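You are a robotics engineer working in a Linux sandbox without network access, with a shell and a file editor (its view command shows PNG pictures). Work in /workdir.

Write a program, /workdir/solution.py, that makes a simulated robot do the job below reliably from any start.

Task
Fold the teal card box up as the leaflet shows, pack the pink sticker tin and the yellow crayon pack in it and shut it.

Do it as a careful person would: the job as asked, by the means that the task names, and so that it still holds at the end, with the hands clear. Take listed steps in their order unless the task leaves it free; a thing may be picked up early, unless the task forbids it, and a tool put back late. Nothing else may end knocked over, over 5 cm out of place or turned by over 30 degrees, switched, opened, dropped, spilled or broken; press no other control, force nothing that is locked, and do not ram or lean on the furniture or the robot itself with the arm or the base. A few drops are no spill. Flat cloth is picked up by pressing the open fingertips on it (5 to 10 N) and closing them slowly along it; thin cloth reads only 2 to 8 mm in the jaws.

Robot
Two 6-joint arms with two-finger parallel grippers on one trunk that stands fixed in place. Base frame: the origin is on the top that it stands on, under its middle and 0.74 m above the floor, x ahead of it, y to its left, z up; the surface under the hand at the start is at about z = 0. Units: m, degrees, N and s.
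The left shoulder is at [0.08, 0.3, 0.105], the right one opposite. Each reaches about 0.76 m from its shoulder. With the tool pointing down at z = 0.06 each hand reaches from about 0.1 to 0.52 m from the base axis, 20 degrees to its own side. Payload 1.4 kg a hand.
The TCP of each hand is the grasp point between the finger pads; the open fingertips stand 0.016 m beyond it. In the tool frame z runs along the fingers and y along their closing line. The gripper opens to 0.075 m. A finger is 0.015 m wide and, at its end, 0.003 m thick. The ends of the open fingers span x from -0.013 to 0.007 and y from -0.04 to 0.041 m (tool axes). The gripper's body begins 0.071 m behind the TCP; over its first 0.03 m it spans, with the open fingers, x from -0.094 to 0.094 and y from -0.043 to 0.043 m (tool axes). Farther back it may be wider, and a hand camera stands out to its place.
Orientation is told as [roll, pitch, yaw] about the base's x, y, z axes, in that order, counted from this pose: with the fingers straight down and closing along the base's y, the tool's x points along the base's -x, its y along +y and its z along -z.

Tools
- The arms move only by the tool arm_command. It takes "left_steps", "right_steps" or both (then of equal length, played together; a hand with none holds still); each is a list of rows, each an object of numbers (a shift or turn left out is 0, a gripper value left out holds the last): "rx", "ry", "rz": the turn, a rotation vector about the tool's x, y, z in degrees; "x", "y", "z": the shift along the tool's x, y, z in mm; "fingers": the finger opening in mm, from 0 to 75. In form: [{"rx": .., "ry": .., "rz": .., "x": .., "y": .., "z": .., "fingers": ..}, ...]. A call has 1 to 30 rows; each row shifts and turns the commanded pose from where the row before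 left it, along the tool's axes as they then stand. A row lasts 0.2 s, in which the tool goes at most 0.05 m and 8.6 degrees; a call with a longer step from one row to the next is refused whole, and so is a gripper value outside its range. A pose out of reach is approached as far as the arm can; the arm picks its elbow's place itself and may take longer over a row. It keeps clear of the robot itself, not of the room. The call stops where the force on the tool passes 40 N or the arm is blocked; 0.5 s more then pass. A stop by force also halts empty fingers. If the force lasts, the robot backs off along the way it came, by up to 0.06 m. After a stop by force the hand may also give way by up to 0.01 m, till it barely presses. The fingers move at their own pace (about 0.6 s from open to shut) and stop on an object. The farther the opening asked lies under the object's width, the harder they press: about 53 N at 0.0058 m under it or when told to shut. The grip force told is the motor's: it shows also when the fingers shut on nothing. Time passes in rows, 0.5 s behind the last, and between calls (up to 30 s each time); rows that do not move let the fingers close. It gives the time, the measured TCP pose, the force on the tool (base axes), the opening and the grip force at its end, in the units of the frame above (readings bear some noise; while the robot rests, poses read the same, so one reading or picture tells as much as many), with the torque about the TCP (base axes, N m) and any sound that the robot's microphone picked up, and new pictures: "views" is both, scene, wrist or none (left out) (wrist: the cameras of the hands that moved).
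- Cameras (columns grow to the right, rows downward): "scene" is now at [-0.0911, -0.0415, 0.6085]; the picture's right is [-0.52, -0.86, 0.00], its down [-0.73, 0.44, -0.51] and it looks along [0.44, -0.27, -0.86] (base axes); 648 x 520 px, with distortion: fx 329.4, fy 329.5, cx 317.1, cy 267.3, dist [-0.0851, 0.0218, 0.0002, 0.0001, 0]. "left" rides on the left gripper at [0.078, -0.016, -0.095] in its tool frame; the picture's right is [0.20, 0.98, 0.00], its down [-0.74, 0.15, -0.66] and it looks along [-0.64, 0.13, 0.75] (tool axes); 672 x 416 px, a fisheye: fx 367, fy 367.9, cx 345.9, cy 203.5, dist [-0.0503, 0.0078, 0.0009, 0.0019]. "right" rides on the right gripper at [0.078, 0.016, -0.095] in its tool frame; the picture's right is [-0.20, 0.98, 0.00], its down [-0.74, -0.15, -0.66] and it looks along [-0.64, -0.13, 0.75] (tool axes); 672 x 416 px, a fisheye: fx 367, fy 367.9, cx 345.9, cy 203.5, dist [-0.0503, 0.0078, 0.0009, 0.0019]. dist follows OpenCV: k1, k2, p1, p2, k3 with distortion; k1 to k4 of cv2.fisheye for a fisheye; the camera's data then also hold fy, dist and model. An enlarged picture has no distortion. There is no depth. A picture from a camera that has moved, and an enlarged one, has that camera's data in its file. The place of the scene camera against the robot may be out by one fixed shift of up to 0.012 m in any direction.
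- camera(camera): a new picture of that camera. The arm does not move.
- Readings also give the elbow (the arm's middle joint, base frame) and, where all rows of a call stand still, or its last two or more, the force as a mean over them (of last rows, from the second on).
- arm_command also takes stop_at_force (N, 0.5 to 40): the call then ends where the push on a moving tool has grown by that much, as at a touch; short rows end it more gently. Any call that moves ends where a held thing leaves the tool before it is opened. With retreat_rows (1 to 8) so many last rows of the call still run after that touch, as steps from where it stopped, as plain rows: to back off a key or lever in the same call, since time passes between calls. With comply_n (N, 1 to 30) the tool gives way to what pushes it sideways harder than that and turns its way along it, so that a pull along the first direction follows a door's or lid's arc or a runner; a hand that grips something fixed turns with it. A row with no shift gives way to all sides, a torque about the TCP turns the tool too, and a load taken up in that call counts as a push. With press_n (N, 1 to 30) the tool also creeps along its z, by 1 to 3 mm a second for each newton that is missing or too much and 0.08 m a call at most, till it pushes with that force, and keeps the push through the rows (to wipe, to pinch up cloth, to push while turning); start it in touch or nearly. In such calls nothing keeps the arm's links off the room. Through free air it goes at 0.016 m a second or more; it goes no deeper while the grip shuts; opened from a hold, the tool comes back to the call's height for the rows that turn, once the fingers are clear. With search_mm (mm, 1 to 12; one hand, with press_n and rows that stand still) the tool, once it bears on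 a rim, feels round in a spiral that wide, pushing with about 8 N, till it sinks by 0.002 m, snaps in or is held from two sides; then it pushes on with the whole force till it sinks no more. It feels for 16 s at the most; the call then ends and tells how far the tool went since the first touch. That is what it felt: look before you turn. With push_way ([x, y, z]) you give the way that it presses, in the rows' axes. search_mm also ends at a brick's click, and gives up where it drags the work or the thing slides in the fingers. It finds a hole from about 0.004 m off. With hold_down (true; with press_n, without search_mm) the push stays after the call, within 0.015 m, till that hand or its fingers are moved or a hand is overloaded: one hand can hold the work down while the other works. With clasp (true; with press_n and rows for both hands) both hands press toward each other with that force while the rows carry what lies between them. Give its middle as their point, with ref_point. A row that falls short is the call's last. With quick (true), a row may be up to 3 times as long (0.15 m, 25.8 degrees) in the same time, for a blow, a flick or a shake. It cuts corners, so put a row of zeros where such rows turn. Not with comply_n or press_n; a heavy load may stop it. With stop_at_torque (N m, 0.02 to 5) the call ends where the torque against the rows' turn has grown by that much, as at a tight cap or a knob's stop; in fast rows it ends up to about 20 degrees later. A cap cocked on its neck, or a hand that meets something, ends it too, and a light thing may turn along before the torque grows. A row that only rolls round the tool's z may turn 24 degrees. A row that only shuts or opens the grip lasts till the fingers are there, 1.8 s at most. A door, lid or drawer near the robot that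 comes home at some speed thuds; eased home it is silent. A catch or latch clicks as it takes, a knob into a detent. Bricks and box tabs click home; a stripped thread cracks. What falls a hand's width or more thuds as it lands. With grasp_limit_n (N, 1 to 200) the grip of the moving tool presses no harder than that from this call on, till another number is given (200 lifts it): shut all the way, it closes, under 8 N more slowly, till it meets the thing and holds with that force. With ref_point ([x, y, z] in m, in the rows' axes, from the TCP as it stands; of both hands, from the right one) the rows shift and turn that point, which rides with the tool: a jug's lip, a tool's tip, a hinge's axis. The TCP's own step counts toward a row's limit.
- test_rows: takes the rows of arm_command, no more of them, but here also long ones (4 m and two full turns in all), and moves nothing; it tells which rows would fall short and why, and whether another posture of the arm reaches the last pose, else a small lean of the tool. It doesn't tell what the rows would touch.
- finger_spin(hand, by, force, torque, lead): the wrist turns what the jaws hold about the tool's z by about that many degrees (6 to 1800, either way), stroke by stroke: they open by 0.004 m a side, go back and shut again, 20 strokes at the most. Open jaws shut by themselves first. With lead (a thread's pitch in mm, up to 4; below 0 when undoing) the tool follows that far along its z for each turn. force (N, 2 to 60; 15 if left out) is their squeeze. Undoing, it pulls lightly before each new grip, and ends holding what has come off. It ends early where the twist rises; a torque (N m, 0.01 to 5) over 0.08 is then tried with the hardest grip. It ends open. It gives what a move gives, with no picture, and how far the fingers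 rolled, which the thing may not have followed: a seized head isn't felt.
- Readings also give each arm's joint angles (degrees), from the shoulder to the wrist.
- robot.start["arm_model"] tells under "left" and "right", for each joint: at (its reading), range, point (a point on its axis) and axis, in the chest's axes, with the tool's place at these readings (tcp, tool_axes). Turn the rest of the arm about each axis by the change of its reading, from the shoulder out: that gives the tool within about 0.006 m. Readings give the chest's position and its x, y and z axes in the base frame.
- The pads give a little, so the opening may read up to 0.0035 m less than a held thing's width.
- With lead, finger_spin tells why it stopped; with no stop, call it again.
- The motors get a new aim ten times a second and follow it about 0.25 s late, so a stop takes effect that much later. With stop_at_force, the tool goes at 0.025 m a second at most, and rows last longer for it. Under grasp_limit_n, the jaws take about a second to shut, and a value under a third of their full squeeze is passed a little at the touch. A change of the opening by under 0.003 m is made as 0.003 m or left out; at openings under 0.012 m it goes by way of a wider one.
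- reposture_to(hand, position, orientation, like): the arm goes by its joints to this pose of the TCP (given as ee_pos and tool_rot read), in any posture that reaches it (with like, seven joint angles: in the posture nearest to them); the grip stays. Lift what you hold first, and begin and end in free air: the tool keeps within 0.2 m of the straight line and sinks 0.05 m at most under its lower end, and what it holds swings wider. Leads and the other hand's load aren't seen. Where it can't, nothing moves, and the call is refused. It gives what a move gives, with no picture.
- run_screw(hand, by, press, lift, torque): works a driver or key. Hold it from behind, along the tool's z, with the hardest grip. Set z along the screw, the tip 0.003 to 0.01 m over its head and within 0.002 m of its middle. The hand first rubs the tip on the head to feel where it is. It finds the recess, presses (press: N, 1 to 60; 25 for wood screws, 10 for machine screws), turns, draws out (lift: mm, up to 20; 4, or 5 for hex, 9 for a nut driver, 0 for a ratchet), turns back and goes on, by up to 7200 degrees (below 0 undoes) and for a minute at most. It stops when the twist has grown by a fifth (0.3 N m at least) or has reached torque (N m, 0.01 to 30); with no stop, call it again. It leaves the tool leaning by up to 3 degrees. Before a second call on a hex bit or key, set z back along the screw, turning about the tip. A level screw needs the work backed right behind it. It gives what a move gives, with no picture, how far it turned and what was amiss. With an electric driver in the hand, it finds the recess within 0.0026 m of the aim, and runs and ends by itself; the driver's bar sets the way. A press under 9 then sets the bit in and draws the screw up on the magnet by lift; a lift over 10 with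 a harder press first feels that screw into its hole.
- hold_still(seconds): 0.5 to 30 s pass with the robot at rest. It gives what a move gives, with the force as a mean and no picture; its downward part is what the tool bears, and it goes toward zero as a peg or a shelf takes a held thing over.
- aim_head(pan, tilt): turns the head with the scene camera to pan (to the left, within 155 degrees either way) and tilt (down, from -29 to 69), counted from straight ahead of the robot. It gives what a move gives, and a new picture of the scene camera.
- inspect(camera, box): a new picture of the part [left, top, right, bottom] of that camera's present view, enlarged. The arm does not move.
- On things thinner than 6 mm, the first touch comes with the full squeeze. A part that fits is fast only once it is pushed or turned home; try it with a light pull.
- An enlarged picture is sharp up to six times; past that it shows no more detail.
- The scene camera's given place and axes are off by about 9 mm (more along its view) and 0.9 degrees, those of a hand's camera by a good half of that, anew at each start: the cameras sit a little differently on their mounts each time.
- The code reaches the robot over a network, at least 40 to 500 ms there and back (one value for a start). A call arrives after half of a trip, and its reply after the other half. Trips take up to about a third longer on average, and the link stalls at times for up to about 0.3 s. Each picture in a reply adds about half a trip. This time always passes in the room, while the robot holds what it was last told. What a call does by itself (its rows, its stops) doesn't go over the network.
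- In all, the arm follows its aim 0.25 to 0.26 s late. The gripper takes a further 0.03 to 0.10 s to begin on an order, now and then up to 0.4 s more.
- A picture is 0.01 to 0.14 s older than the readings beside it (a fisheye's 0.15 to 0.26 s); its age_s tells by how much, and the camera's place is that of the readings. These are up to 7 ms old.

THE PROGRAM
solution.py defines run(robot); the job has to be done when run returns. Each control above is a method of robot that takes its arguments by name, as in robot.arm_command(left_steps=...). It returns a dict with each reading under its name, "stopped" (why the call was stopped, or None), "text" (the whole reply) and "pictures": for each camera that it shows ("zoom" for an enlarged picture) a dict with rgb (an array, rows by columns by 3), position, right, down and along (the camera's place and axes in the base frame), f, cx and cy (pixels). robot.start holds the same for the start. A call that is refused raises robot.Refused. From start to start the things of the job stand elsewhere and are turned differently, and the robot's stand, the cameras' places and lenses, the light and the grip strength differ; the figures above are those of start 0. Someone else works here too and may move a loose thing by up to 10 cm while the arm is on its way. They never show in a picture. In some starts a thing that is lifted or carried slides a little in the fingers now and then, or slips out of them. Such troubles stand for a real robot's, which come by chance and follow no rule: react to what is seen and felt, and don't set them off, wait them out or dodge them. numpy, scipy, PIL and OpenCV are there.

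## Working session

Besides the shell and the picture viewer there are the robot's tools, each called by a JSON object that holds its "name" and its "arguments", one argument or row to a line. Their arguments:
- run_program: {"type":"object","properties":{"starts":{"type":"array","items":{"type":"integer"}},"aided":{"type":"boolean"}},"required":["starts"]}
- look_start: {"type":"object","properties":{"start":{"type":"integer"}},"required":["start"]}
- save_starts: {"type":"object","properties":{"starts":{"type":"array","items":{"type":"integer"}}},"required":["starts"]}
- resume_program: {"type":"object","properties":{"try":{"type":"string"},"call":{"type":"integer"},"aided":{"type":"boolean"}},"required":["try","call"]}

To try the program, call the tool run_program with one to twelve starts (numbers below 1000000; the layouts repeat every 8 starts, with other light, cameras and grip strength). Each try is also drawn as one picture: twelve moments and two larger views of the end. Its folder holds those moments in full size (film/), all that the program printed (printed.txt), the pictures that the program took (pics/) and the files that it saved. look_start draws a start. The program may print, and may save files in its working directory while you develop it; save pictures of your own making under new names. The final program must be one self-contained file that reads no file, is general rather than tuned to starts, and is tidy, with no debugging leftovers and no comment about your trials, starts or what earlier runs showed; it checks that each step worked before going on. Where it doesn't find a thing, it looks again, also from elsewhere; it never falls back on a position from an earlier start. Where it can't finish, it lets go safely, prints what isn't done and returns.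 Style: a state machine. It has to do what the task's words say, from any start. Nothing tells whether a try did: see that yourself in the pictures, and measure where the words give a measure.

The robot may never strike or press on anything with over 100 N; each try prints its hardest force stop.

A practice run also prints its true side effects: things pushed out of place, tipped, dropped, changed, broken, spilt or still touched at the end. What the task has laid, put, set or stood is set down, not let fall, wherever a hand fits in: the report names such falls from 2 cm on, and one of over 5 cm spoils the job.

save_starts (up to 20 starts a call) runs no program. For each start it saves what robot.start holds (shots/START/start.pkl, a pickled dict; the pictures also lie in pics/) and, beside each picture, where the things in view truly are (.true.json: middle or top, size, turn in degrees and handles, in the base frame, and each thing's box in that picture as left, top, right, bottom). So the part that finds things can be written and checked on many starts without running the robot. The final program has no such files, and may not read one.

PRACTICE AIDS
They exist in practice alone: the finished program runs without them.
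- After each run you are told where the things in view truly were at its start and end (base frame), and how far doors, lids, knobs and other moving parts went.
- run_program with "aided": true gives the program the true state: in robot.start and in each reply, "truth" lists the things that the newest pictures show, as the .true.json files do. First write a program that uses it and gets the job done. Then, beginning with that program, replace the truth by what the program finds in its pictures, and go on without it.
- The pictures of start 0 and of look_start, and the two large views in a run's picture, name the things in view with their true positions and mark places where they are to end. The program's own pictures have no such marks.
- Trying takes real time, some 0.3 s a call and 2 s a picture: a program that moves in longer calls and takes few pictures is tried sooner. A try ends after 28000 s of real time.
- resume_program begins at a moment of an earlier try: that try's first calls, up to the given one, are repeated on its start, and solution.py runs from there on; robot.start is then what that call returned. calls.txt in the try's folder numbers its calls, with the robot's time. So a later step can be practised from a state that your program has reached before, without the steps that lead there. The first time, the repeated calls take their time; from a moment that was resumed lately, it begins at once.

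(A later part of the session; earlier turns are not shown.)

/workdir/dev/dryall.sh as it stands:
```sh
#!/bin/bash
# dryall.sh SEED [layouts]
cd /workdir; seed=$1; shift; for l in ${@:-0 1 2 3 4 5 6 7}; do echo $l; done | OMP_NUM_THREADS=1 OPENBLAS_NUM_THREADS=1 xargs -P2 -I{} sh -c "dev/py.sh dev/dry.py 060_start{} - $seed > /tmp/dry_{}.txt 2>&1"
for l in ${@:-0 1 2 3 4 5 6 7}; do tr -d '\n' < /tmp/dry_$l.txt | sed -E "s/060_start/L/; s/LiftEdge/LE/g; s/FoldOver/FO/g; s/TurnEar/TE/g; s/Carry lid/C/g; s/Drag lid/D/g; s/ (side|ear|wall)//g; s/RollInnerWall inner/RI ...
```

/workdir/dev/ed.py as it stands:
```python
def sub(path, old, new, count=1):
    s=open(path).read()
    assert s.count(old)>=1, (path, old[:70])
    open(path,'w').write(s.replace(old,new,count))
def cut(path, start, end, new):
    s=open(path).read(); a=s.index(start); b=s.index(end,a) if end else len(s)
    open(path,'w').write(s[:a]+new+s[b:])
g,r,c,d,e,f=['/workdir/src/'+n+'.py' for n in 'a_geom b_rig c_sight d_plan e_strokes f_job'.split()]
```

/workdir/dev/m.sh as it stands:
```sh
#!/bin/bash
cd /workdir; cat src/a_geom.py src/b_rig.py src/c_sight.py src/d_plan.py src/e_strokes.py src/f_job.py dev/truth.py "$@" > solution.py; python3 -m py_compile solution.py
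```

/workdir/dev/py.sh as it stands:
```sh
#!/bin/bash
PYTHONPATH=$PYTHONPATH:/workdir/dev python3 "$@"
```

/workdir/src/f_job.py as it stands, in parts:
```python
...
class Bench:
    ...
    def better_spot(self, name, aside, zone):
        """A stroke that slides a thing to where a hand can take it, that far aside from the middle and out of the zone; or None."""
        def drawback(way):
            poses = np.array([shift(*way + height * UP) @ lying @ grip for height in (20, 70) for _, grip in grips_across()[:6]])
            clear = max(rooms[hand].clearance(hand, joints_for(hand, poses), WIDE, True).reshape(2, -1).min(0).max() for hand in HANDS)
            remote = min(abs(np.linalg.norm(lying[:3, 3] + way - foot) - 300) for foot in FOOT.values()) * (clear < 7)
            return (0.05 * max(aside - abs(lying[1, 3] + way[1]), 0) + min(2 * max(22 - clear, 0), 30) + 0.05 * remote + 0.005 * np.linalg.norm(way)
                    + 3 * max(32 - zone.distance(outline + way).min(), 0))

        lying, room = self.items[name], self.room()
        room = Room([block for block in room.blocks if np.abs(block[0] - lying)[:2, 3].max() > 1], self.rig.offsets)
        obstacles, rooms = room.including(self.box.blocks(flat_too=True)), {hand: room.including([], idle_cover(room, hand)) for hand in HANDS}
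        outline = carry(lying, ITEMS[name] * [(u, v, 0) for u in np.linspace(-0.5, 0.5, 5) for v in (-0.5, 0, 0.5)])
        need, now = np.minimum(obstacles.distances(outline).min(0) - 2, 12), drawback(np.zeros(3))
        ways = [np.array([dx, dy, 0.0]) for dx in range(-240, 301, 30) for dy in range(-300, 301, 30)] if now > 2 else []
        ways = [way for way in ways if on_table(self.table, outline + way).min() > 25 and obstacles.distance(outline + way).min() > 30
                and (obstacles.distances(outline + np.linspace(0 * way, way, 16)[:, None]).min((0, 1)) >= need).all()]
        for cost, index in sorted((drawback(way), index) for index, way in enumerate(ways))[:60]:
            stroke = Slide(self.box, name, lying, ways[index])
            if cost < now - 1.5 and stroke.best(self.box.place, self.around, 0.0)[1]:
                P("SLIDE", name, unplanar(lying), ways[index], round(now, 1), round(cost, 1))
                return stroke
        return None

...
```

```bash
cd /workdir && echo 'def main(b): pass' > /tmp/x.py; dev/m.sh /tmp/x.py; time dev/dryall.sh 1
```

```text
L0 50s LE r 20 r;FO r 13 r;->270,26,-37;C 20 r;LE l 20 r;FO l 17 l;TE r back 11 l;TE l back 16 l;LE inner 19 l;TE r front 16 r;TE l front 9 r;FO inner 13 r;->285,35,-42;C 20 l;RIW 9 r;->298,31,25;C 20 l;LE r w 20 l;FO r w 17 l;->287,-10,-20;C 20 l;LE l w 14 l;FO l w 13 l;LE lid flap 18 l;FO lid flap 17 l;LiftLid 13 l;->272,-47,-7;C 20 l;PushLid 6 l;Pack tin 7 r;Pack pack 9 r;->268,-37,-23;C 20 l;TuckFlap 9 l

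/workdir/solution.py:1874: RuntimeWarning: divide by zero encountered in scalar divide stations = np.array(shift(*way * part + 14 * UP) @ lying for part in (0, 05, 0, 1, 1 + 20 / np.linalg.norm(way)))/workdir/solution.py:1874: RuntimeWarning: invalid value encountered in multiply stations = np.array(shift(*way * part + 14 * UP) @ lying for part in (0, 05, 0, 1, 1 + 20 / np.linalg.norm(way)))L1 85s =>303,-367;Slide pack 14 r;=>250,-275;Slide tin 3 l;=>333,-367;Slide pack 14 r;->199,235,38;D 19 l;LE r 18 l;FO r 14 l;->252,123,-2;C 20 l;LE l 15 r;->274,8,38;C 18 l;FO l 17 r;TE r back 16 l;TE l back 18 l;LE inner 19 r;->254,-22,31;C 20 l;TE r front 16 r;TE l front 16 r;->217,149,-10;C 20 l;FO inner 17 r;->246,120,0;C 20 l;RIW 11 r;->258,-46,14;C 18 l;LE r w 20 l;FO r w 16 l;->401,-131,58;C 20 r;LE l w 20 l;FO l w 14 r;LE lid flap 12 l;FO lid flap 12 l;->374,-82,80;C 20 r;LiftLid 12 r;->420,-142,54;C 20 r;PushLid 7 l;Pack tin 7 r;Pack pack 9 r;->315,-101,7;C 18 r;TuckFlap 8 l

/workdir/solution.py:1874: RuntimeWarning: divide by zero encountered in scalar divide stations = np.array(shift(*way * part + 14 * UP) @ lying for part in (0, 05, 0, 1, 1 + 20 / np.linalg.norm(way)))/workdir/solution.py:1874: RuntimeWarning: invalid value encountered in multiply stations = np.array(shift(*way * part + 14 * UP) @ lying for part in (0, 05, 0, 1, 1 + 20 / np.linalg.norm(way)))L2 91s =>249,-381;Slide pack 14 r;=>277,-287;Slide tin 13 r;=>279,-381;Slide pack 14 r;LE r 20 l;FO r 12 l;->300,41,39;C 18 l;LE l 20 l;FO l 17 r;TE r back 16 l;TE l back 16 l;LE inner 19 r;->241,13,35;C 20 l;TE r front 16 r;TE l front 16 r;->196,116,0;C 20 l;FO inner 12 r;->237,183,15;C 20 l;RIW 10 r;->265,-95,23;C 18 l;LE r w 20 l;FO r w 17 l;->426,-114,55;C 20 r;LE l w 20 l;FO l w 17 r;LE lid flap 14 r;FO lid flap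 17 l;->391,-65,73;C 20 r;LiftLid 13 r;->419,-122,56;C 20 r;PushLid 7 l;Pack tin 7 r;Pack pack 9 r;->337,-73,11;C 18 r;TuckFlap 8 l

L3 85s =>270,-345;Slide pack 14 r;=>269,-228;Slide tin 9 r;=>509,-288;Slide tin 14 r;=>509,-348;Slide tin 14 r;LE r 20 l;FO r 13 l;->290,3,36;C 20 l;LE l 20 l;FO l 16 r;TE r back 16 l;TE l back 16 l;LE inner 19 r;->266,2,25;C 20 l;TE r front 16 r;TE l front 16 r;FO inner 6 r;->252,58,18;C 20 l;RIW 6 r;LE r w 20 l;FO r w 12 l;->372,-100,60;C 18 r;LE l w 15 l;FO l w 14 r;->373,-93,34;C 20 r;LE lid flap 18 l;FO lid flap 17 l;->392,-95,89;C 20 r;LiftLid 13 l;->396,-186,52;C 20 r;PushLid 9 l;Pack tin 7 r;Pack pack 9 r;->322,-124,1;C 20 r;TuckFlap 8 l

L4 88s =>315,-350;Slide pack 14 r;=>441,-279;Slide tin 14 r;=>471,-369;Slide tin 14 r;LE r 20 l;FO r 14 l;->260,-18,37;C 20 l;LE l 20 l;FO l 17 r;TE r back 16 l;TE l back 10 l;LE inner 19 r;TE r front 10 r;TE l front 16 r;->215,167,3;C 20 l;FO inner 11 r;->251,171,13;C 20 l;RIW 10 r;->249,-90,21;C 18 l;LE r w 19 l;FO r w 17 l;->401,-163,52;C 18 r;LE l w 20 l;FO l w 17 r;LE lid flap 14 r;FO lid flap 14 l;->354,-183,81;C 18 r;LiftLid 10 l;->392,-194,52;C 18 r;PushLid 9 l;Pack tin 7 r;Pack pack 9 r;->306,-109,7;C 20 r;TuckFlap 8 l

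L5 64s =>72,-516;Slide tin 14 r;LE r 20 r;FO r 16 r;->280,-51,4;C 18 r;LE l 20 r;FO l 11 l;TE r back 18 l;TE l back 16 l;LE inner 19 r;TE r front 16 r;->304,-61,11;C 20 l;TE l front 16 r;->273,72,-19;C 20 l;FO inner 17 r;->268,84,-6;C 20 l;RIW 8 r;->256,18,18;C 20 l;LE r w 20 l;FO r w 16 l;->226,-8,-26;C 20 l;LE l w 19 l;FO l w 12 l;LE lid flap 18 l;FO lid flap 17 l;LiftLid 14 l;->282,-14,-2;C 20 l;PushLid 6 l;Pack tin 7 r;Pack pack 9 r;TuckFlap 6 l

L6 39s LE r 20 r;FO r 11 r;->253,-110,0;C 20 r;LE l 19 r;FO l 5 l;TE r back 15 l;TE l back 16 l;LE inner 11 r;->246,-87,-5;C 20 r;TE r front 16 r;->237,16,-10;C 20 l;TE l front 16 r;->228,75,-15;C 20 l;FO inner 8 r;->273,85,-5;C 20 l;RIW 9 r;->251,27,17;C 20 l;LE r w 20 l;FO r w 17 l;->249,-4,-18;C 20 l;LE l w 20 l;FO l w 9 l;LE lid flap 18 l;FO lid flap 17 l;LiftLid 13 l;->216,-13,-16;C 20 l;PushLid 6 l;Pack tin 7 r;Pack pack 9 r;TuckFlap 9 l

L7 95s ->250,-281,51;D 20 r;LE r 20 r;FO r 14 l;->287,-292,64;C 20 r;LE l 19 r;FO l 11 r;->295,-282,52;C 20 r;TE r back 10 r;->293,-357,66;=>538,-485;Slide pack 12 r;->299,-346,30;=>395,-639;Slide tin 14 r;->289,-396,50;C 20 r;->391,-399,49;=>628,-305;Slide pack 9 r;->378,-365,48;C 19 r;TE l back 11 r;LE inner 19 r;->265,-218,41;C 20 r;TE r front 16 r;TE l front 16 r;->145,-87,56;C 20 r;FO inner 12 r;->162,-89,82;C 20 l;RIW 7 r;->289,-248,53;C 20 r;LE r w 19 r;FO r w 14 l;->437,-394,33;C 20 r;LE l w 20 r;FO l w 8 r;LE lid flap 18 r;FO lid flap 18 l;->249,-96,36;C 20 r;->195,-81,22;C 12 r;LiftLid 3 l;->200,-118,9;C 20 r;->223,-280,6;C 17 r;PushLid 10 l;=>395,-609;Slide tin 14 r;Pack tin 7 r;! no way right 155 185 350 491 271. 22 -7 50 44 14 19 15 14 13 66 57 10. 34 41 63. 97 36 269. ;=>538,-335;Slide pack 10 r;->238,-173,6;C 20 r;Pack pack 9 r;TuckFlap 2 l

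real	5m32.626s
user	9m58.444s
sys	0m1.441s
```

```bash
cd /workdir && sed -n 330,650p src/e_strokes.py
```

```text
    return box.blocks(set(PANELS) - set(names))


class LiftLid(Stroke):
    """Lead the lid up by a wing, which pivots between the pads, until a hand has room behind it."""
    FAR, THEN = 72.0, ((62, 12), (52, 22), (42, 33), (32, 43), (22, 53), (22, 42), (22, 32), (21, 24))

    def __init__(self, box):
        self.stages = lid_stages(box, self.FAR, 6) + [box.changed(HOME, dict(zip(HINGES, bent))) for bent in self.THEN]
        ways = [(abs(way[1] - 85) * 0.03 + (40 - way[2]) * 0.08 + way[3] * 0.2, [self.pose(*way, i) for i in (*range(0, 26, 5), 28)], way)
                for way in itertools.product((1, -1), (70, 85, 105), (0, 10, 20, 30, 40), (0, 8, 16), FLIPS)]
        spots = [(u, v, cost) for u in (-55, 0, 55) for v, cost in ((-35, 2), (0, 0), (30, 0))]
        super().__init__(box, ways, 10.0, family("back wall"), [Press(spots)], self.stages[20].folds,
                         [only(stage, (*HINGES, "lid flap")) for stage in self.stages[::5]])

    def pose(self, side, along, lean, out, flip, i):
        """The hand comes to lean toward the front as the lid rises. It may lean out from the lid, but leaves the wing upright."""
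        pivot = carry(self.stages[i].frames()["lid"], [side * 88.5, along, 36])
        lean, out = np.interp(i, [0, 20, 25, 28], [0, lean, lean, lean - 21]), np.interp(i, [0, 20, 25, 28], [0, out, out, -5])
        return fingertip(shift(*pivot) @ spin("x", lean) @ spin("y", side * out) @ shift(z=-10) @ spin("z", 90), flip)

    def do(self, job, arm, settings, holds):
        path = [job.box.place @ self.pose(*settings, i) for i in range(len(self.stages))]
        arm.travel(path[0] @ shift(z=-45), job.room(), 36)
        self.holds[0].take(job, arm.other(), holds[0])
        job.register(arm)
        arm.move([path[0] @ shift(z=-40), path[0]])
        arm.stay(6, 0, grasp_limit_n=12)
        show(arm, "gripped")
        if arm.gap() > 8:
            raise Hitch("the wing is not between the pads")
        arm.move(path[1:21])
        show(arm, "up")
        arm.move(path[21:26])
        show(arm, "bent")
        arm.move(path[26:])
        show(arm, "back")
        arm.stay(2, 30, grasp_limit_n=200)
        arm.back_off(45)


class PushLid(Stroke):
    """Push the lid from behind until the back wall stands, while the other hand holds the box.

    The more the lid's own crease is bent already, the nearer to it the hand pushes.
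    """

    def __init__(self, box):
        self.stages = lid_stages(box, 90 + max(38, box.folds["lid"] + 6), 35)
        along = np.interp(box.folds["lid"], [27, 50], [110, 30])
        ways = [(abs(way[0]) * 0.02 + abs(way[1] - along) * 0.05 + abs(way[3]) * 0.06 + abs(way[2] - 60) * 0.02, self.key_poses_of(*way), way)
                for way in itertools.product((-45, 0, 45), along + np.array([-14, 0, 14]), (45, 60, 75, 88), (-45, -25, -12, 0, 12, 25, 45), FLIPS)]
        super().__init__(box, ways, 0.0, family("back wall"), [Brace()], self.stages[-1].folds,
                         [only(stage, family("back wall")) for stage in self.stages[::5]])

    def key_poses_of(self, *way):
        return [self.pose(*way, i, 3) for i in range(0, 21, 5)]

    def pose(self, x, along, lean, tilt, flip, i, off=0.0):
        stage = self.stages[i]
        lean = np.interp(stage.folds["back wall"] + stage.folds["lid"], [70, 136], [lean, 46])
        tip = carry(stage.frames()["lid"], [x, along, -CARD / 2 - 3 - off])
        return fingertip(shift(*tip) @ spin("x", -lean) @ spin("y", tilt), flip)

    def push(self, job, arm, settings, holds):
        arm.travel(job.box.place @ self.pose(*settings, 0, 22), job.room(), 0)
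        self.holds[0].take(job, arm.other(), holds[0])
        job.box = job.box.changed(shift(*(arm.other().pose() - holds[0])[:2, 3]) @ job.box.place)
        arm.move([job.box.place @ self.pose(*settings, i) for i in range(21)])
        show(arm, "pushed")

    def do(self, job, arm, settings, holds):
        self.push(job, arm, settings, holds)
        arm.move([job.box.place @ self.pose(*settings, i, off) for i, off in zip(range(18, -1, -3), (0, 0, 2, 5, 10, 16, 22))])


class TuckFlap(PushLid):
    """Push the lid over until its wings have entered. The other hand takes it over and bends the flap with its lower
    finger while the first backs the box, lays its upper finger on the lid, and leads the flap in behind the front wall.
    The first hand then presses the lid home."""
    BACK, DEPTH, PRESSED = (0, 86, 44), 29.0, 90.0
    # The lid's and the flap's angles.
    BENDING, ENTERING = ((57, 78), (59, 94), (62, 106), (65, 112)), ((66, 112), (71, 112), (75, 111), (76, 110))

    def __init__(self, box, deeper):
        self.over, self.deeper = max(54.0, box.folds["lid"] + 6), deeper
        super().__init__(box)
        self.holds[0].moves = np.array([HOME, shift(0, -45, 25)])
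        self.holds += [Poke([self.on_flap(self.over, box.folds["lid flap"], 14), self.on_flap(*self.ENTERING[-1]) - 8 * UP])]

    def shape(self, lid, flap=90):
        return self.stages[-1].changed(folds={"lid": lid, "lid flap": flap}).frames()

    def on_flap(self, lid, flap, off=0.0):
        return carry(self.shape(lid, flap)["lid flap"], [0, self.DEPTH, -CARD / 2 - off])

    def astride(self, pose, lid, flap, off=0.0, closed=False):
        """The pose, so turned, and the opening that put the lower finger on the flap and the upper one over or on the lid."""
        point, closing, cover = self.on_flap(lid, flap, off), pose[:3, 1] * np.sign(pose[2, 1]), self.shape(lid)["lid"]
        gap = min(1 - (carry(inverse(cover), point)[2] + CARD / 2) / (closing @ cover[:3, 2]), Poke.gap) if closed else Poke.gap
        return shift(*point + closing * gap / 2 - carry(pose, [0, 0, TIP])) @ pose, gap

    def key_poses_of(self, *way):
        return super().key_poses_of(*way) + [self.on_lid(way, way[1], self.over), self.backing(way), self.on_lid(way, self.PRESSED, 85)]

    def on_lid(self, way, along, angle, off=0.0):
        return fingertip(shift(*carry(self.shape(angle)["lid"], [way[0], along, -CARD / 2 - 3 - off])) @ spin("x", -46) @ spin("y", way[3]), way[4])

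    def backing(self, way, behind=0.0, above=0.0):
        return fingertip(shift(*self.BACK) @ shift(0, behind, above) @ spin("x", -55) @ spin("y", np.clip(way[3], -25, 25)), way[4])

    def do(self, job, arm, way, holds):
        other, poke, flap = arm.other(), inverse(job.box.place) @ holds[1], self.box.folds["lid flap"]
        self.push(job, arm, way, holds)
        place, back = job.box.place, job.box.place[:3, 1]
        self.holds[0].leave(other)
        job.box = self.stages[-1].changed(place, {"lid": self.over})
        other.move([shift(*-45 * back) @ other.aim()])
        arm.move([place @ self.on_lid(way, way[1], self.over)], step=8)
        show(arm, "over")
        other.travel(place @ self.astride(poke, self.over, flap, 22)[0], job.room(), Poke.gap)
        other.move([place @ self.astride(poke, self.over + 2, flap + 4)[0]], step=8)
        show(other, "taken")
        arm.move(place @ np.array([self.on_lid(way, way[1], self.over, 18), self.backing(way, 16, 40), self.backing(way, 16), self.backing(way, -8)]), step=15)
        show(arm, "backing")
        for stations in self.BENDING, self.ENTERING:
            bias = np.zeros(3)
            for lid, flap in stations:
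                pose, gap = self.astride(poke, max(lid, self.over + 2), flap, closed=stations is self.ENTERING)
                given = (arm.pose() - place @ self.backing(way))[:3, 3] @ back
                goal = shift(*(given + self.deeper) * back) @ place @ pose
                other.move([shift(*bias) @ goal], gap, step=6)
                bias = np.clip(bias + (goal - other.pose())[:3, 3], -8, 8)
                show(other, "poke %d %d given %.1f" % (lid, flap, given))
        place = shift(*given * back) @ place
        arm.move(place @ np.array([self.backing(way, 16), self.backing(way, 16, 50), *(self.on_lid(way, self.PRESSED, 76, off) for off in (20, -3))]), step=15)
        show(arm, "on lid")
        other.move([shift(*6 * UP - 3 * back) @ goal] * 2 + [shift(*28 * UP - 35 * back) @ goal], gap + 14, step=10)
        show(other, "left")
        arm.move([place @ self.on_lid(way, self.PRESSED, 91, -3)], step=6)
        show(arm, "home")
        arm.move(place @ np.array([self.on_lid(way, self.PRESSED, 91, 15), self.pose(*way, 0, 22)]), step=12)


class PressLid(Stroke):
    """Press the lid down near its front edge until it is level, and leave toward the front, where it can't spring against the hand."""

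    def __init__(self, box, deeper):
        spot = carry(box.changed(HOME).frames()["lid"], [0, 132, -CARD / 2])
        level = np.array([0, -49, 60 - deeper])
        self.path = [shift(*way - level) for way in (spot + 25 * UP, spot, level, level + 22 * UP, (0, -105, 100))]
        super().__init__(box, [(cost, self.path @ pose, pose)
                               for cost, pose in holds_at([(x, level[1], abs(x) * 0.05) for x in (-30, 0, 30)], level[2])],
                         0.0, tuple(PANELS))

    def do(self, job, arm, pose, holds):
        path = list(job.box.place @ self.path @ pose)
        arm.travel(path[0], job.room(), 0)
        arm.move(path[1:3], step=6)
        show(arm, "down")
        arm.move(path[3:], step=12)


def grips_across():
    """Ways to take a flat thing across its width, in its own frame."""
    return [(abs(tilt) * 0.15, fingertip(shift(z=0.16 * abs(tilt)) @ spin("y", tilt), flip))
            for tilt in (0, -12, 12, -24, 24, -36, 36) for flip in FLIPS]


def hover(job, arm, name, pose, gap):
    """Go to a pose over a thing, given in its frame, and make sure that it is still there; gives its place."""
    known = job.items[name]
    arm.travel(known @ pose, job.room(), gap)
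    seen = find_item(job.eyes.wrist(arm), name, job.table)
    P("   item", seen and (unplanar(seen[0]), seen[1]), unplanar(known), TRUTH[name]["centre"], TRUTH[name]["yaw"])
    if seen is None or seen[1] > 6 * CLEARLY:
        raise Hitch(f"the {name} is not under the hand")
    lying = job.items[name] = max((seen[0], seen[0] @ spin("z", 180)), key=lambda place: place[:2, 0] @ known[:2, 0])
    if np.linalg.norm((lying - known)[:2, 3]) > (25 if seen[1] < CLEARLY else 16) or abs(unplanar(inverse(known) @ lying)[2]) > 15:
        raise Hitch(f"the {name} has been moved")
    return lying


def drag(arm, start, way, force):
    """Press the shut fingertips on something that lies flat, and slide it; the hand trails its command."""
    arm.move([shift(z=4) @ start])
    arm.stay(6, press_n=force)
    arm.move([shift(*(way + 11 * unit(way))) @ arm.aim()], step=8, press_n=force)
    arm.move([shift(*(25 * UP - 11 * unit(way))) @ arm.aim()], step=8)


class Slide(Stroke):
    """Slide a thing over the table, and stop short of the end of the hand's reach."""
    SPOTS = ((0, 0, 0), (0, 14, 2), (0, -14, 2), (28, 0, 3), (-28, 0, 3))

    def __init__(self, box, name, lying, way):
        self.name, self.way = name, way
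        stations = np.array([shift(*way * part + 14 * UP) @ lying for part in (0, 0.25, 0.5, 1, 1 + 20 / np.linalg.norm(way))])
        holds = holds_at(self.SPOTS, ITEMS[name][2], slants=(*SLANTS, (42, 0, 4), (-14, 0, 3), (-30, 0, 4)))
        super().__init__(box, [(cost, stations @ pose, pose) for cost, pose in holds], 0.0, ())

    def key_poses(self, place):
        return self.poses

    def do(self, job, arm, pose, holds):
        lying = hover(job, arm, self.name, shift(z=55) @ pose, WIDE)
        arm.move([shift(z=height) @ lying @ pose for height in (55, 50, 45, 40)], 0)
        drag(arm, lying @ pose, self.way, 4)
        job.items[self.name] = shift(*self.way) @ lying


class Pack(Stroke):
    """Take a thing across its width and set it down on the box's floor."""
    GRIP = 25

    def __init__(self, box, name, lying, goals):
        self.name, self.lying = name, lying
        super().__init__(box, [(cost + extra, [shift(z=height) @ end @ grip for height in (75, 3)], (grip, end))
                               for cost, grip in grips_across() for extra, goal in goals for end in (goal, goal @ spin("z", 180))],
                         64.0, SIDES)

    def key_poses(self, place):
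        taken = np.array([[shift(z=height) @ self.lying @ grip for height in (65, 20)] for grip, _ in self.settings])
        return np.concatenate([taken, place @ self.poses], 1)

    def do(self, job, arm, settings, holds):
        grip, end = settings
        lying = self.take(job, arm, grip)
        try:
            self.bring(job, arm, shift(z=85) @ job.box.place @ end @ grip)
            job.register(arm, needed=False)
        except Hitch:
            if self.is_held(arm):
                self.bring(job, arm, shift(z=75) @ lying @ grip)
                self.set_down(job, arm, lying, grip)
            raise
        self.set_down(job, arm, job.box.place @ end, grip)

    def take(self, job, arm, grip):
        lying = hover(job, arm, self.name, shift(z=65) @ grip, WIDE)
        arm.move([shift(z=height) @ lying @ grip for height in (35, 35, 8)])
        arm.stay(5, press_n=3)
        show(arm, "down", lying)
        if (arm.pose() - lying @ grip)[2, 3] > 9:
            raise Hitch(f"the fingers are not beside the {self.name}")
        arm.play([shift(z=4) @ arm.aim()] * 7, 0, grasp_limit_n=self.GRIP)
        show(arm, "gripped", lying)
        self.check_grip(arm)
        arm.loaded = True
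        del job.items[self.name]
        arm.rise(70)
        return lying

    def bring(self, job, arm, pose):
        """Carry the thing to the pose, with as wide a margin for it as there is."""
        self.check_grip(arm)
        for margin in (25, 15, 5):
            with contextlib.suppress(NoWay):
                arm.travel(pose, Room([(frame, half + margin) for frame, half in job.room().blocks], job.rig.offsets))
                return self.check_grip(arm)
        raise NoWay(f"no clear way for the {self.name}")

    def set_down(self, job, arm, place, grip):
        arm.move([shift(z=height) @ place @ grip for height in (75, 75, 14)])
        arm.stay(7, press_n=3)
        show(arm, "set")
        arm.play([shift(z=2) @ arm.aim()] * 2, ITEMS[self.name][1] + 11, grasp_limit_n=200)
        job.items[self.name], arm.loaded = place, False
        arm.rise(80)

    def is_held(self, arm):
        return abs(arm.gap() - ITEMS[self.name][1]) < 8

    def check_grip(self, arm):
        if not self.is_held(arm):
            raise Hitch(f"the {self.name} is not in the hand")


def glide(start, goal, count):
    """Places of the box on the way from start to goal, both included."""
    x, y, _ = unplanar(start)
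    change = np.r_[goal[:2, 3] - start[:2, 3], unplanar(inverse(start) @ goal)[2]]
    return [planar(*(np.r_[x, y, unplanar(start)[2]] + part * change)) for part in np.linspace(0, 1, count)]


class Drag(Stroke):
    """Slide the flat card with fingertips pressed on its base."""

    def __init__(self, box, goal):
        self.goal = goal
        moves = inverse(box.place) @ np.array(glide(box.place, goal, 3))
        super().__init__(box, [(cost, moves @ pose, pose) for cost, pose in holds_at([(0, 0, 0), (0, 55, 0), (55, 0, 1), (55, 55, 1), (0, -50, 1)])],
                         0.0, ())

    def do(self, job, arm, pose, holds):
        start = job.box.place @ pose
        arm.travel(shift(z=30) @ start, job.room(), 0)
        drag(arm, start, (self.goal - job.box.place)[:3, 3], 6)


class Carry(Stroke):
    """Slide and turn the box, held by a wall that stands."""

    def __init__(self, box, goal):
        self.goal = goal
        moves = inverse(box.place) @ np.array(glide(box.place, goal, 5))
        super().__init__(box, [(cost, [shift(z=35) @ grip, *(moves @ grip), shift(z=35) @ moves[-1] @ grip], grip)
                               for cost, grip in grips_on(box, box.standing())], 36.0, tuple(PANELS),
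                         swept=[only(box.changed(HOME), family("back wall"))] * 2)

    def do(self, job, arm, grip, holds):
        grip_wall(job, arm, job.box.place @ grip, self.gap)
        arm.move([shift(z=1.5) @ place @ grip for place in glide(job.box.place, self.goal, 7)], step=12, turn=4)
        arm.move([shift(*(arm.aim() - arm.pose())[:2, 3]) @ arm.aim()])
        arm.stay(2, self.gap, grasp_limit_n=200)
        arm.back_off(45)
```

```bash
cd /workdir && cat dev/dry.py; tail -c 900 /tmp/dry_7.txt
```

```text
# kinematic dry run of the whole state machine on a layout: dry.py RUN STATE [seed]
from v import *
import solution as S, glob
run=sys.argv[1]; n=int(sys.argv[2]) if sys.argv[2]!='-' else min(int(f.split('_')[-1][:-4]) for f in glob.glob('/workdir/runs/%s/state_*.pkl'%run))
seed=int(sys.argv[3]) if len(sys.argv)>3 else 0; rng=np.random.default_rng(seed)
b,SN=fake(run,n); r0=[s for s in SN if s[2].get('call',0)<=n][-1][2]; scene=[s for s in SN if s[0]=='scene' and s[2].get('call',0)<=n][-1]
b.rig.reply=r0; b.eyes.whole=view_of(b,scene); b.rig.reply=dict(r0)
if not b.packed and b.loose==CREASES:
    T={}
    for s in SN[:8]: T.update(s[3])
    b.items={k:planar(T[k]['centre'][0]*1000,T[k]['centre'][1]*1000,T[k]['yaw']) for k in ITEMS}
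del SN
OUT=[]
def PP(*a):
    s=' '.join(map(str,a))
    if s.startswith('--'): OUT.append(' '.join(s.split('(')[0].split('call')[0].split('[')[0].split()[1:]).replace('right','r').replace('left','l'))
    elif s.startswith('SLIDE'): OUT.append('=>%d,%d'%tuple(a[2][:2]+a[3][:2]))
    elif s.startswith('MOVE'):
        if a[1] is not None: OUT.append('->%d,%d,%d'%tuple(a[1]))
    elif 'HITCH' in s or 'WARN' in s or 'no way' in s: OUT.append('\n  !'+s+'\n')
S.P=PP; S.show=lambda *a,**k:None; S.compare=S.show; S.print=S.show
S.TRUTH.update({k:dict(centre=0,yaw=0) for k in ITEMS})
def setpose(h,pose):
    r=b.rig.reply; r[h+'_ee_pos']=pose[:3,3]/1000; r[h+'_tool_rot']=Rotation.from_matrix(pose[:3,:3]@DOWN[:3,:3]).as_euler('xyz',degrees=True)
for arm in b.rig.arms.values(): arm.command=arm.reading()
def ask(control,**k):
    rig=b.rig
    if control=='arm_command':
        for h in HANDS:
            if h+'_steps' in k:
                arm=rig.arms[h]; pose=arm.reading(); J=[]
                for row in k[h+'_steps']:
                    pose=pose@twist(np.array([row[q] for q in ROW_KEYS])); J.append(joints_for(h,pose))
                    if 'fingers' in row: rig.reply[h+'_finger_gap']=row['fingers']/1000
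                J=np.array(J); setpose(h,pose); o=arm.other(); room=b.around
                if 'press_n' in k: rig.clicks+=1
                cov=room.covers(h,J+arm.offsets,arm.gap()); rd=cov[:,1]
                w=dict(joint=joint_room(J).min(),arms=arms_apart(cov,room.covers(o.hand,o.joints(),o.gap())[0]).min()+5,
                       leaf=(Room(room.blocks[:4],None).distance(cov[:,0])-BALL_RADII).min()-3,mast=(np.hypot(rd[...,0]+MAST_LEAN*rd[...,2],rd[...,1])-MAST_ROOM-BALL_RADII).min()+4)
                for q,val in w.items():
                    if val<0: PP('WARN',h,q,round(val,1),'j%d'%(1+np.minimum(J-JOINT_RANGE[:,0],JOINT_RANGE[:,1]-J).min(0).argmin()) if q=='joint' else '',[f.name+':%d'%f.lineno for f in traceback.extract_stack() if f.filename.endswith('solution.py')][-3:-1])
    return rig.reply
b.rig.ask=ask
def look(self):
    box=self.hoped or self.box
    if self.hoped and np.abs(self.hoped.place-self.box.place).max()>8: box=box.changed(box.place@planar(*rng.normal(0,[4,4,1.5])))
    self.box=box; self.park(); self.hoped,self.wary=None,[]
Bench.look=look; Bench.register=lambda *a,**k:None; Bench.locate=lambda s,name:s.items[name]
b.eyes.wrist=lambda arm:None; S.find_item=lambda v,name,table:(b.items[name],0); Pack.is_held=lambda s,a:True; LiftEdge.level=lambda *a:None
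S.MOST_HITCHES=2; S.CHANCE=np.random.default_rng(seed)
LASTW=[]; _work=Bench.work
def work(self,stroke,folds,then=()):
    LASTW[:]=[*then,stroke]; _work(self,stroke,folds,then)
Bench.work=work
t0=time.time(); b.run(getattr(b,sys.argv[4]) if len(sys.argv)>4 else b.make_room)
print(run,'%ds'%(time.time()-t0),'; '.join(OUT))
if 'HITCH' in ''.join(OUT) and LASTW:
    pickle.dump((run,n,b.box.place,b.box.folds,b.items,b.packed,b.loose,LASTW),open('/tmp/dead_%s.pkl'%run[-1],'wb'))
 front ear 16.3 r; ->145,-87,56; Carry lid 20.0 r; FoldOver inner wall 12.2 r; ->162,-89,82; Carry lid 20.0 l; RollInnerWall inner wall 7.4 r; ->289,-248,53; Carry lid 20.0 r; LiftEdge r lid wing 19.5 r; FoldOver r lid wing 14.2 l; ->437,-394,33; Carry lid 20.0 r; LiftEdge l lid wing 20.0 r; FoldOver l lid wing 8.8 r; LiftEdge lid flap 18.8 r; FoldOver lid flap 18.0 l; ->249,-96,36; Carry lid 20.0 r; ->195,-81,22; Carry lid 12.4 r; LiftLid lid 3.2 l; ->200,-118,9; Carry lid 20.0 r; ->223,-280,6; Carry lid 17.9 r; PushLid lid 10.3 l; =>395,-609; Slide pink sticker tin 14.7 r; Pack pink sticker tin 7.1 r; 
  !   no way right [155.9 185.7 350.5 491.3 271.   22.9  -7.8  50.8  44.7  14.7  19.9  15.5  14.2  13.7  66.2  57.2  10.   34.9  41.4  63.   97.4  36.4 269. ]
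; =>538,-335; Slide yellow crayon pack 10.3 r; ->238,-173,6; Carry lid 20.0 r; Pack yellow crayon pack 9.5 r; TuckFlap lid 2.3 l
```

```bash
cd /workdir && PYTHONPATH=dev python3 - <<'EOF'
from ed import *
sub(f,"for dy in range(-300, 301, 30)] if now > 2 else []","for dy in range(-300, 301, 30) if (dx or dy) and now > 2]")
EOF
ls runs/086_start49/state_*.pkl | head -20; cat dev/multi.py; python3 dev/multi.py 086_start49:116:fold_sides:turn_ears
```

```text
runs/086_start49/state_116.pkl
runs/086_start49/state_129.pkl
runs/086_start49/state_141.pkl
runs/086_start49/state_153.pkl
runs/086_start49/state_165.pkl
runs/086_start49/state_189.pkl
runs/086_start49/state_211.pkl
runs/086_start49/state_223.pkl
runs/086_start49/state_246.pkl
runs/086_start49/state_258.pkl
runs/086_start49/state_281.pkl
runs/086_start49/state_291.pkl
runs/086_start49/state_314.pkl
runs/086_start49/state_324.pkl
runs/086_start49/state_347.pkl
runs/086_start49/state_361.pkl
runs/086_start49/state_376.pkl
runs/086_start49/state_40.pkl
runs/086_start49/state_400.pkl
runs/086_start49/state_423.pkl
# multi.py RUN:N:state[:stop] ... : build solution.py that resumes any of these
import sys,base64,subprocess
out='CASES=[\n'
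for a in sys.argv[1:]:
    run,n,st,*stop=a.split(':')
    t=[float(l.split()[1]) for l in open('/workdir/runs/%s/calls.txt'%run) if l.split() and l.split()[0]==n][0]
    out+='(%r,%r,%r,%r),\n'%(t,base64.b64encode(open('/workdir/runs/%s/state_%s.pkl'%(run,n),'rb').read()).decode(),st,stop[0] if stop else None)
out+=''']
_run=run
def run(robot):
    global STATE,main
    t,STATE,st,stop=min(CASES,key=lambda c:abs(c[0]-robot.start['time_s']))
    P('CASE',t,robot.start['time_s'],st,stop)
    def main(b):
        if stop: setattr(b,stop,lambda:None)
        b.run(getattr(b,st))
    _run(robot)
'''
open('/tmp/x_multi.py','w').write(out)
subprocess.run(['/workdir/dev/m.sh','/tmp/x_multi.py'])
```

{"name": "resume_program", "arguments": {
  "try": "086_start49",
  "call": 116,
  "aided": true
}}

```text
start 49: the program ran to its end; ended at 568 s after 116 calls; force stops 1, the hardest at 43 N; side effects: none; picture: runs/094_start49/film.png
truly, at the start (base frame, m): teal card box middle [0.189, 0.108, 0.002], turned 38.0 degrees; pink sticker tin middle [0.04, -0.155, 0.009], turned -18.0 degrees; teal card box inside top [0.188, 0.11, 0.003], turned 38.0 degrees; yellow crayon pack middle [0.303, -0.127, 0.008], turned 34.0 degrees; card box leaflet middle [0.497, 0.256, 0.133], turned -96.0 degrees; teal card box right side middle [0.284, 0.183, 0.002], turned to -0.0 degrees (shut 90.0, open 0.0); teal card box right back ear middle [0.217, 0.267, 0.002], turned to 0.0 degrees (shut 90.0, open 0.0); teal card box right front ear middle [0.35, 0.098, 0.002], turned to -0.0 degrees (shut 90.0, open 0.0); teal card box right lid wing middle [0.139, 0.349, 0.002], turned to 0.0 degrees (shut 90.0, open 0.0); teal card box inner wall middle [0.297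, -0.029, 0.002], turned to -0.0 degrees (shut 90.0, open 0.0); teal card box back wall middle [0.12, 0.195, 0.002], turned to -0.0 degrees (shut 90.0, open 0.0); teal card box front wall middle [0.257, 0.021, 0.002], turned to -0.0 degrees (shut 90.0, open 0.0); teal card box wall top middle [0.277, -0.004, 0.002], turned to -0.0 degrees (shut 90.0, open 0.0); teal card box left front ear middle [0.161, -0.051, 0.002], turned to -0.0 degrees (shut 90.0, open 0.0); teal card box lid middle [0.055, 0.278, 0.002], turned to -0.0 degrees (shut 90.0, open 0.0); teal card box left side middle [0.094, 0.034, 0.002], turned to 0.0 degrees (shut 90.0, open 0.0)
truly, at the end (base frame, m): teal card box middle [0.207, 0.119, 0.002], turned 41.0 degrees; pink sticker tin middle [0.028, -0.249, 0.009], turned -26.0 degrees; teal card box inside top [0.206, 0.12, 0.003], turned 41.0 degrees; yellow crayon pack middle [0.307, -0.367, 0.008], turned 33.0 degrees; teal card box right back ear middle [0.225, 0.269, 0.028], turned to -40.1 degrees (shut 90.0, open 0.0); teal card box right lid wing middle [0.144, 0.356, 0.002], turned to 0.1 degrees (shut 90.0, open 0.0); teal card box right side middle [0.278, 0.181, 0.031], turned to 84.2 degrees (shut 90.0, open 0.0); card box leaflet middle [0.498, 0.256, 0.133], turned -96.0 degrees; teal card box lid middle [0.064, 0.281, 0.002], turned to -0.0 degrees (shut 90.0, open 0.0); teal card box back wall middle [0.134, 0.202, 0.002], turned to 0.0 degrees (shut 90.0, open 0.0); teal card box lid flap middle [-0.003, 0.357, 0.002], turned to 0.0 degrees (shut 90.0, open 0.0); teal card box right front ear middle [0.358, 0.118, 0.028], turned to -40.0 degrees (shut 90.0, open 0.0); teal card box left back ear middle [0.062, 0.134, 0.03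], turned to -10.3 degrees (shut 90.0, open 0.0); teal card box left front ear middle [0.205, -0.026, 0.03], turned to -5.9 degrees (shut 90.0, open 0.0); teal card box left lid wing middle [-0.021, 0.212, 0.002], turned to 0.1 degrees (shut 90.0, open 0.0); teal card box left side middle [0.136, 0.057, 0.031], turned to 85.5 degrees (shut 90.0, open 0.0)
truly, parts that move: teal card box right side turns from 90 (shut) to 0 (open) degrees: -0 at the start, -0 to 84.2 on the way, 84.2 at the end; teal card box right back ear turns from 90 (shut) to 0 (open) degrees: 0 at the start, -40.2 to 0 on the way, -40.1 at the end; teal card box right front ear turns from 90 (shut) to 0 (open) degrees: -0 at the start, -40.3 to -0 on the way, -40 at the end; teal card box right lid wing turns from 90 (shut) to 0 (open) degrees: 0 at the start, 0 to 0.1 on the way, 0.1 at the end; teal card box inner wall turns from 90 (shut) to 0 (open) degrees: -0 at the start, -0 to -0 on the way, -0 at the end; teal card box back wall turns from 90 (shut) to 0 (open) degrees: -0 at the start, -0.3 to 0.2 on the way, 0 at the end; teal card box front wall turns from 90 (shut) to 0 (open) degrees: -0 at the start, -0 to 0.3 on the way, 0 at the end; teal card box wall top turns from 90 (shut) to 0 (open) degrees: -0 at the start, -0 to -0 on the way, -0 at the end
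fold_sides: right arm: stopped in row 2 (right hand): the force on the tool passed its limit at 43 N (the readings are from after the stop); the commanded pose is now the measured one
The box is folded, packed and shut.
```

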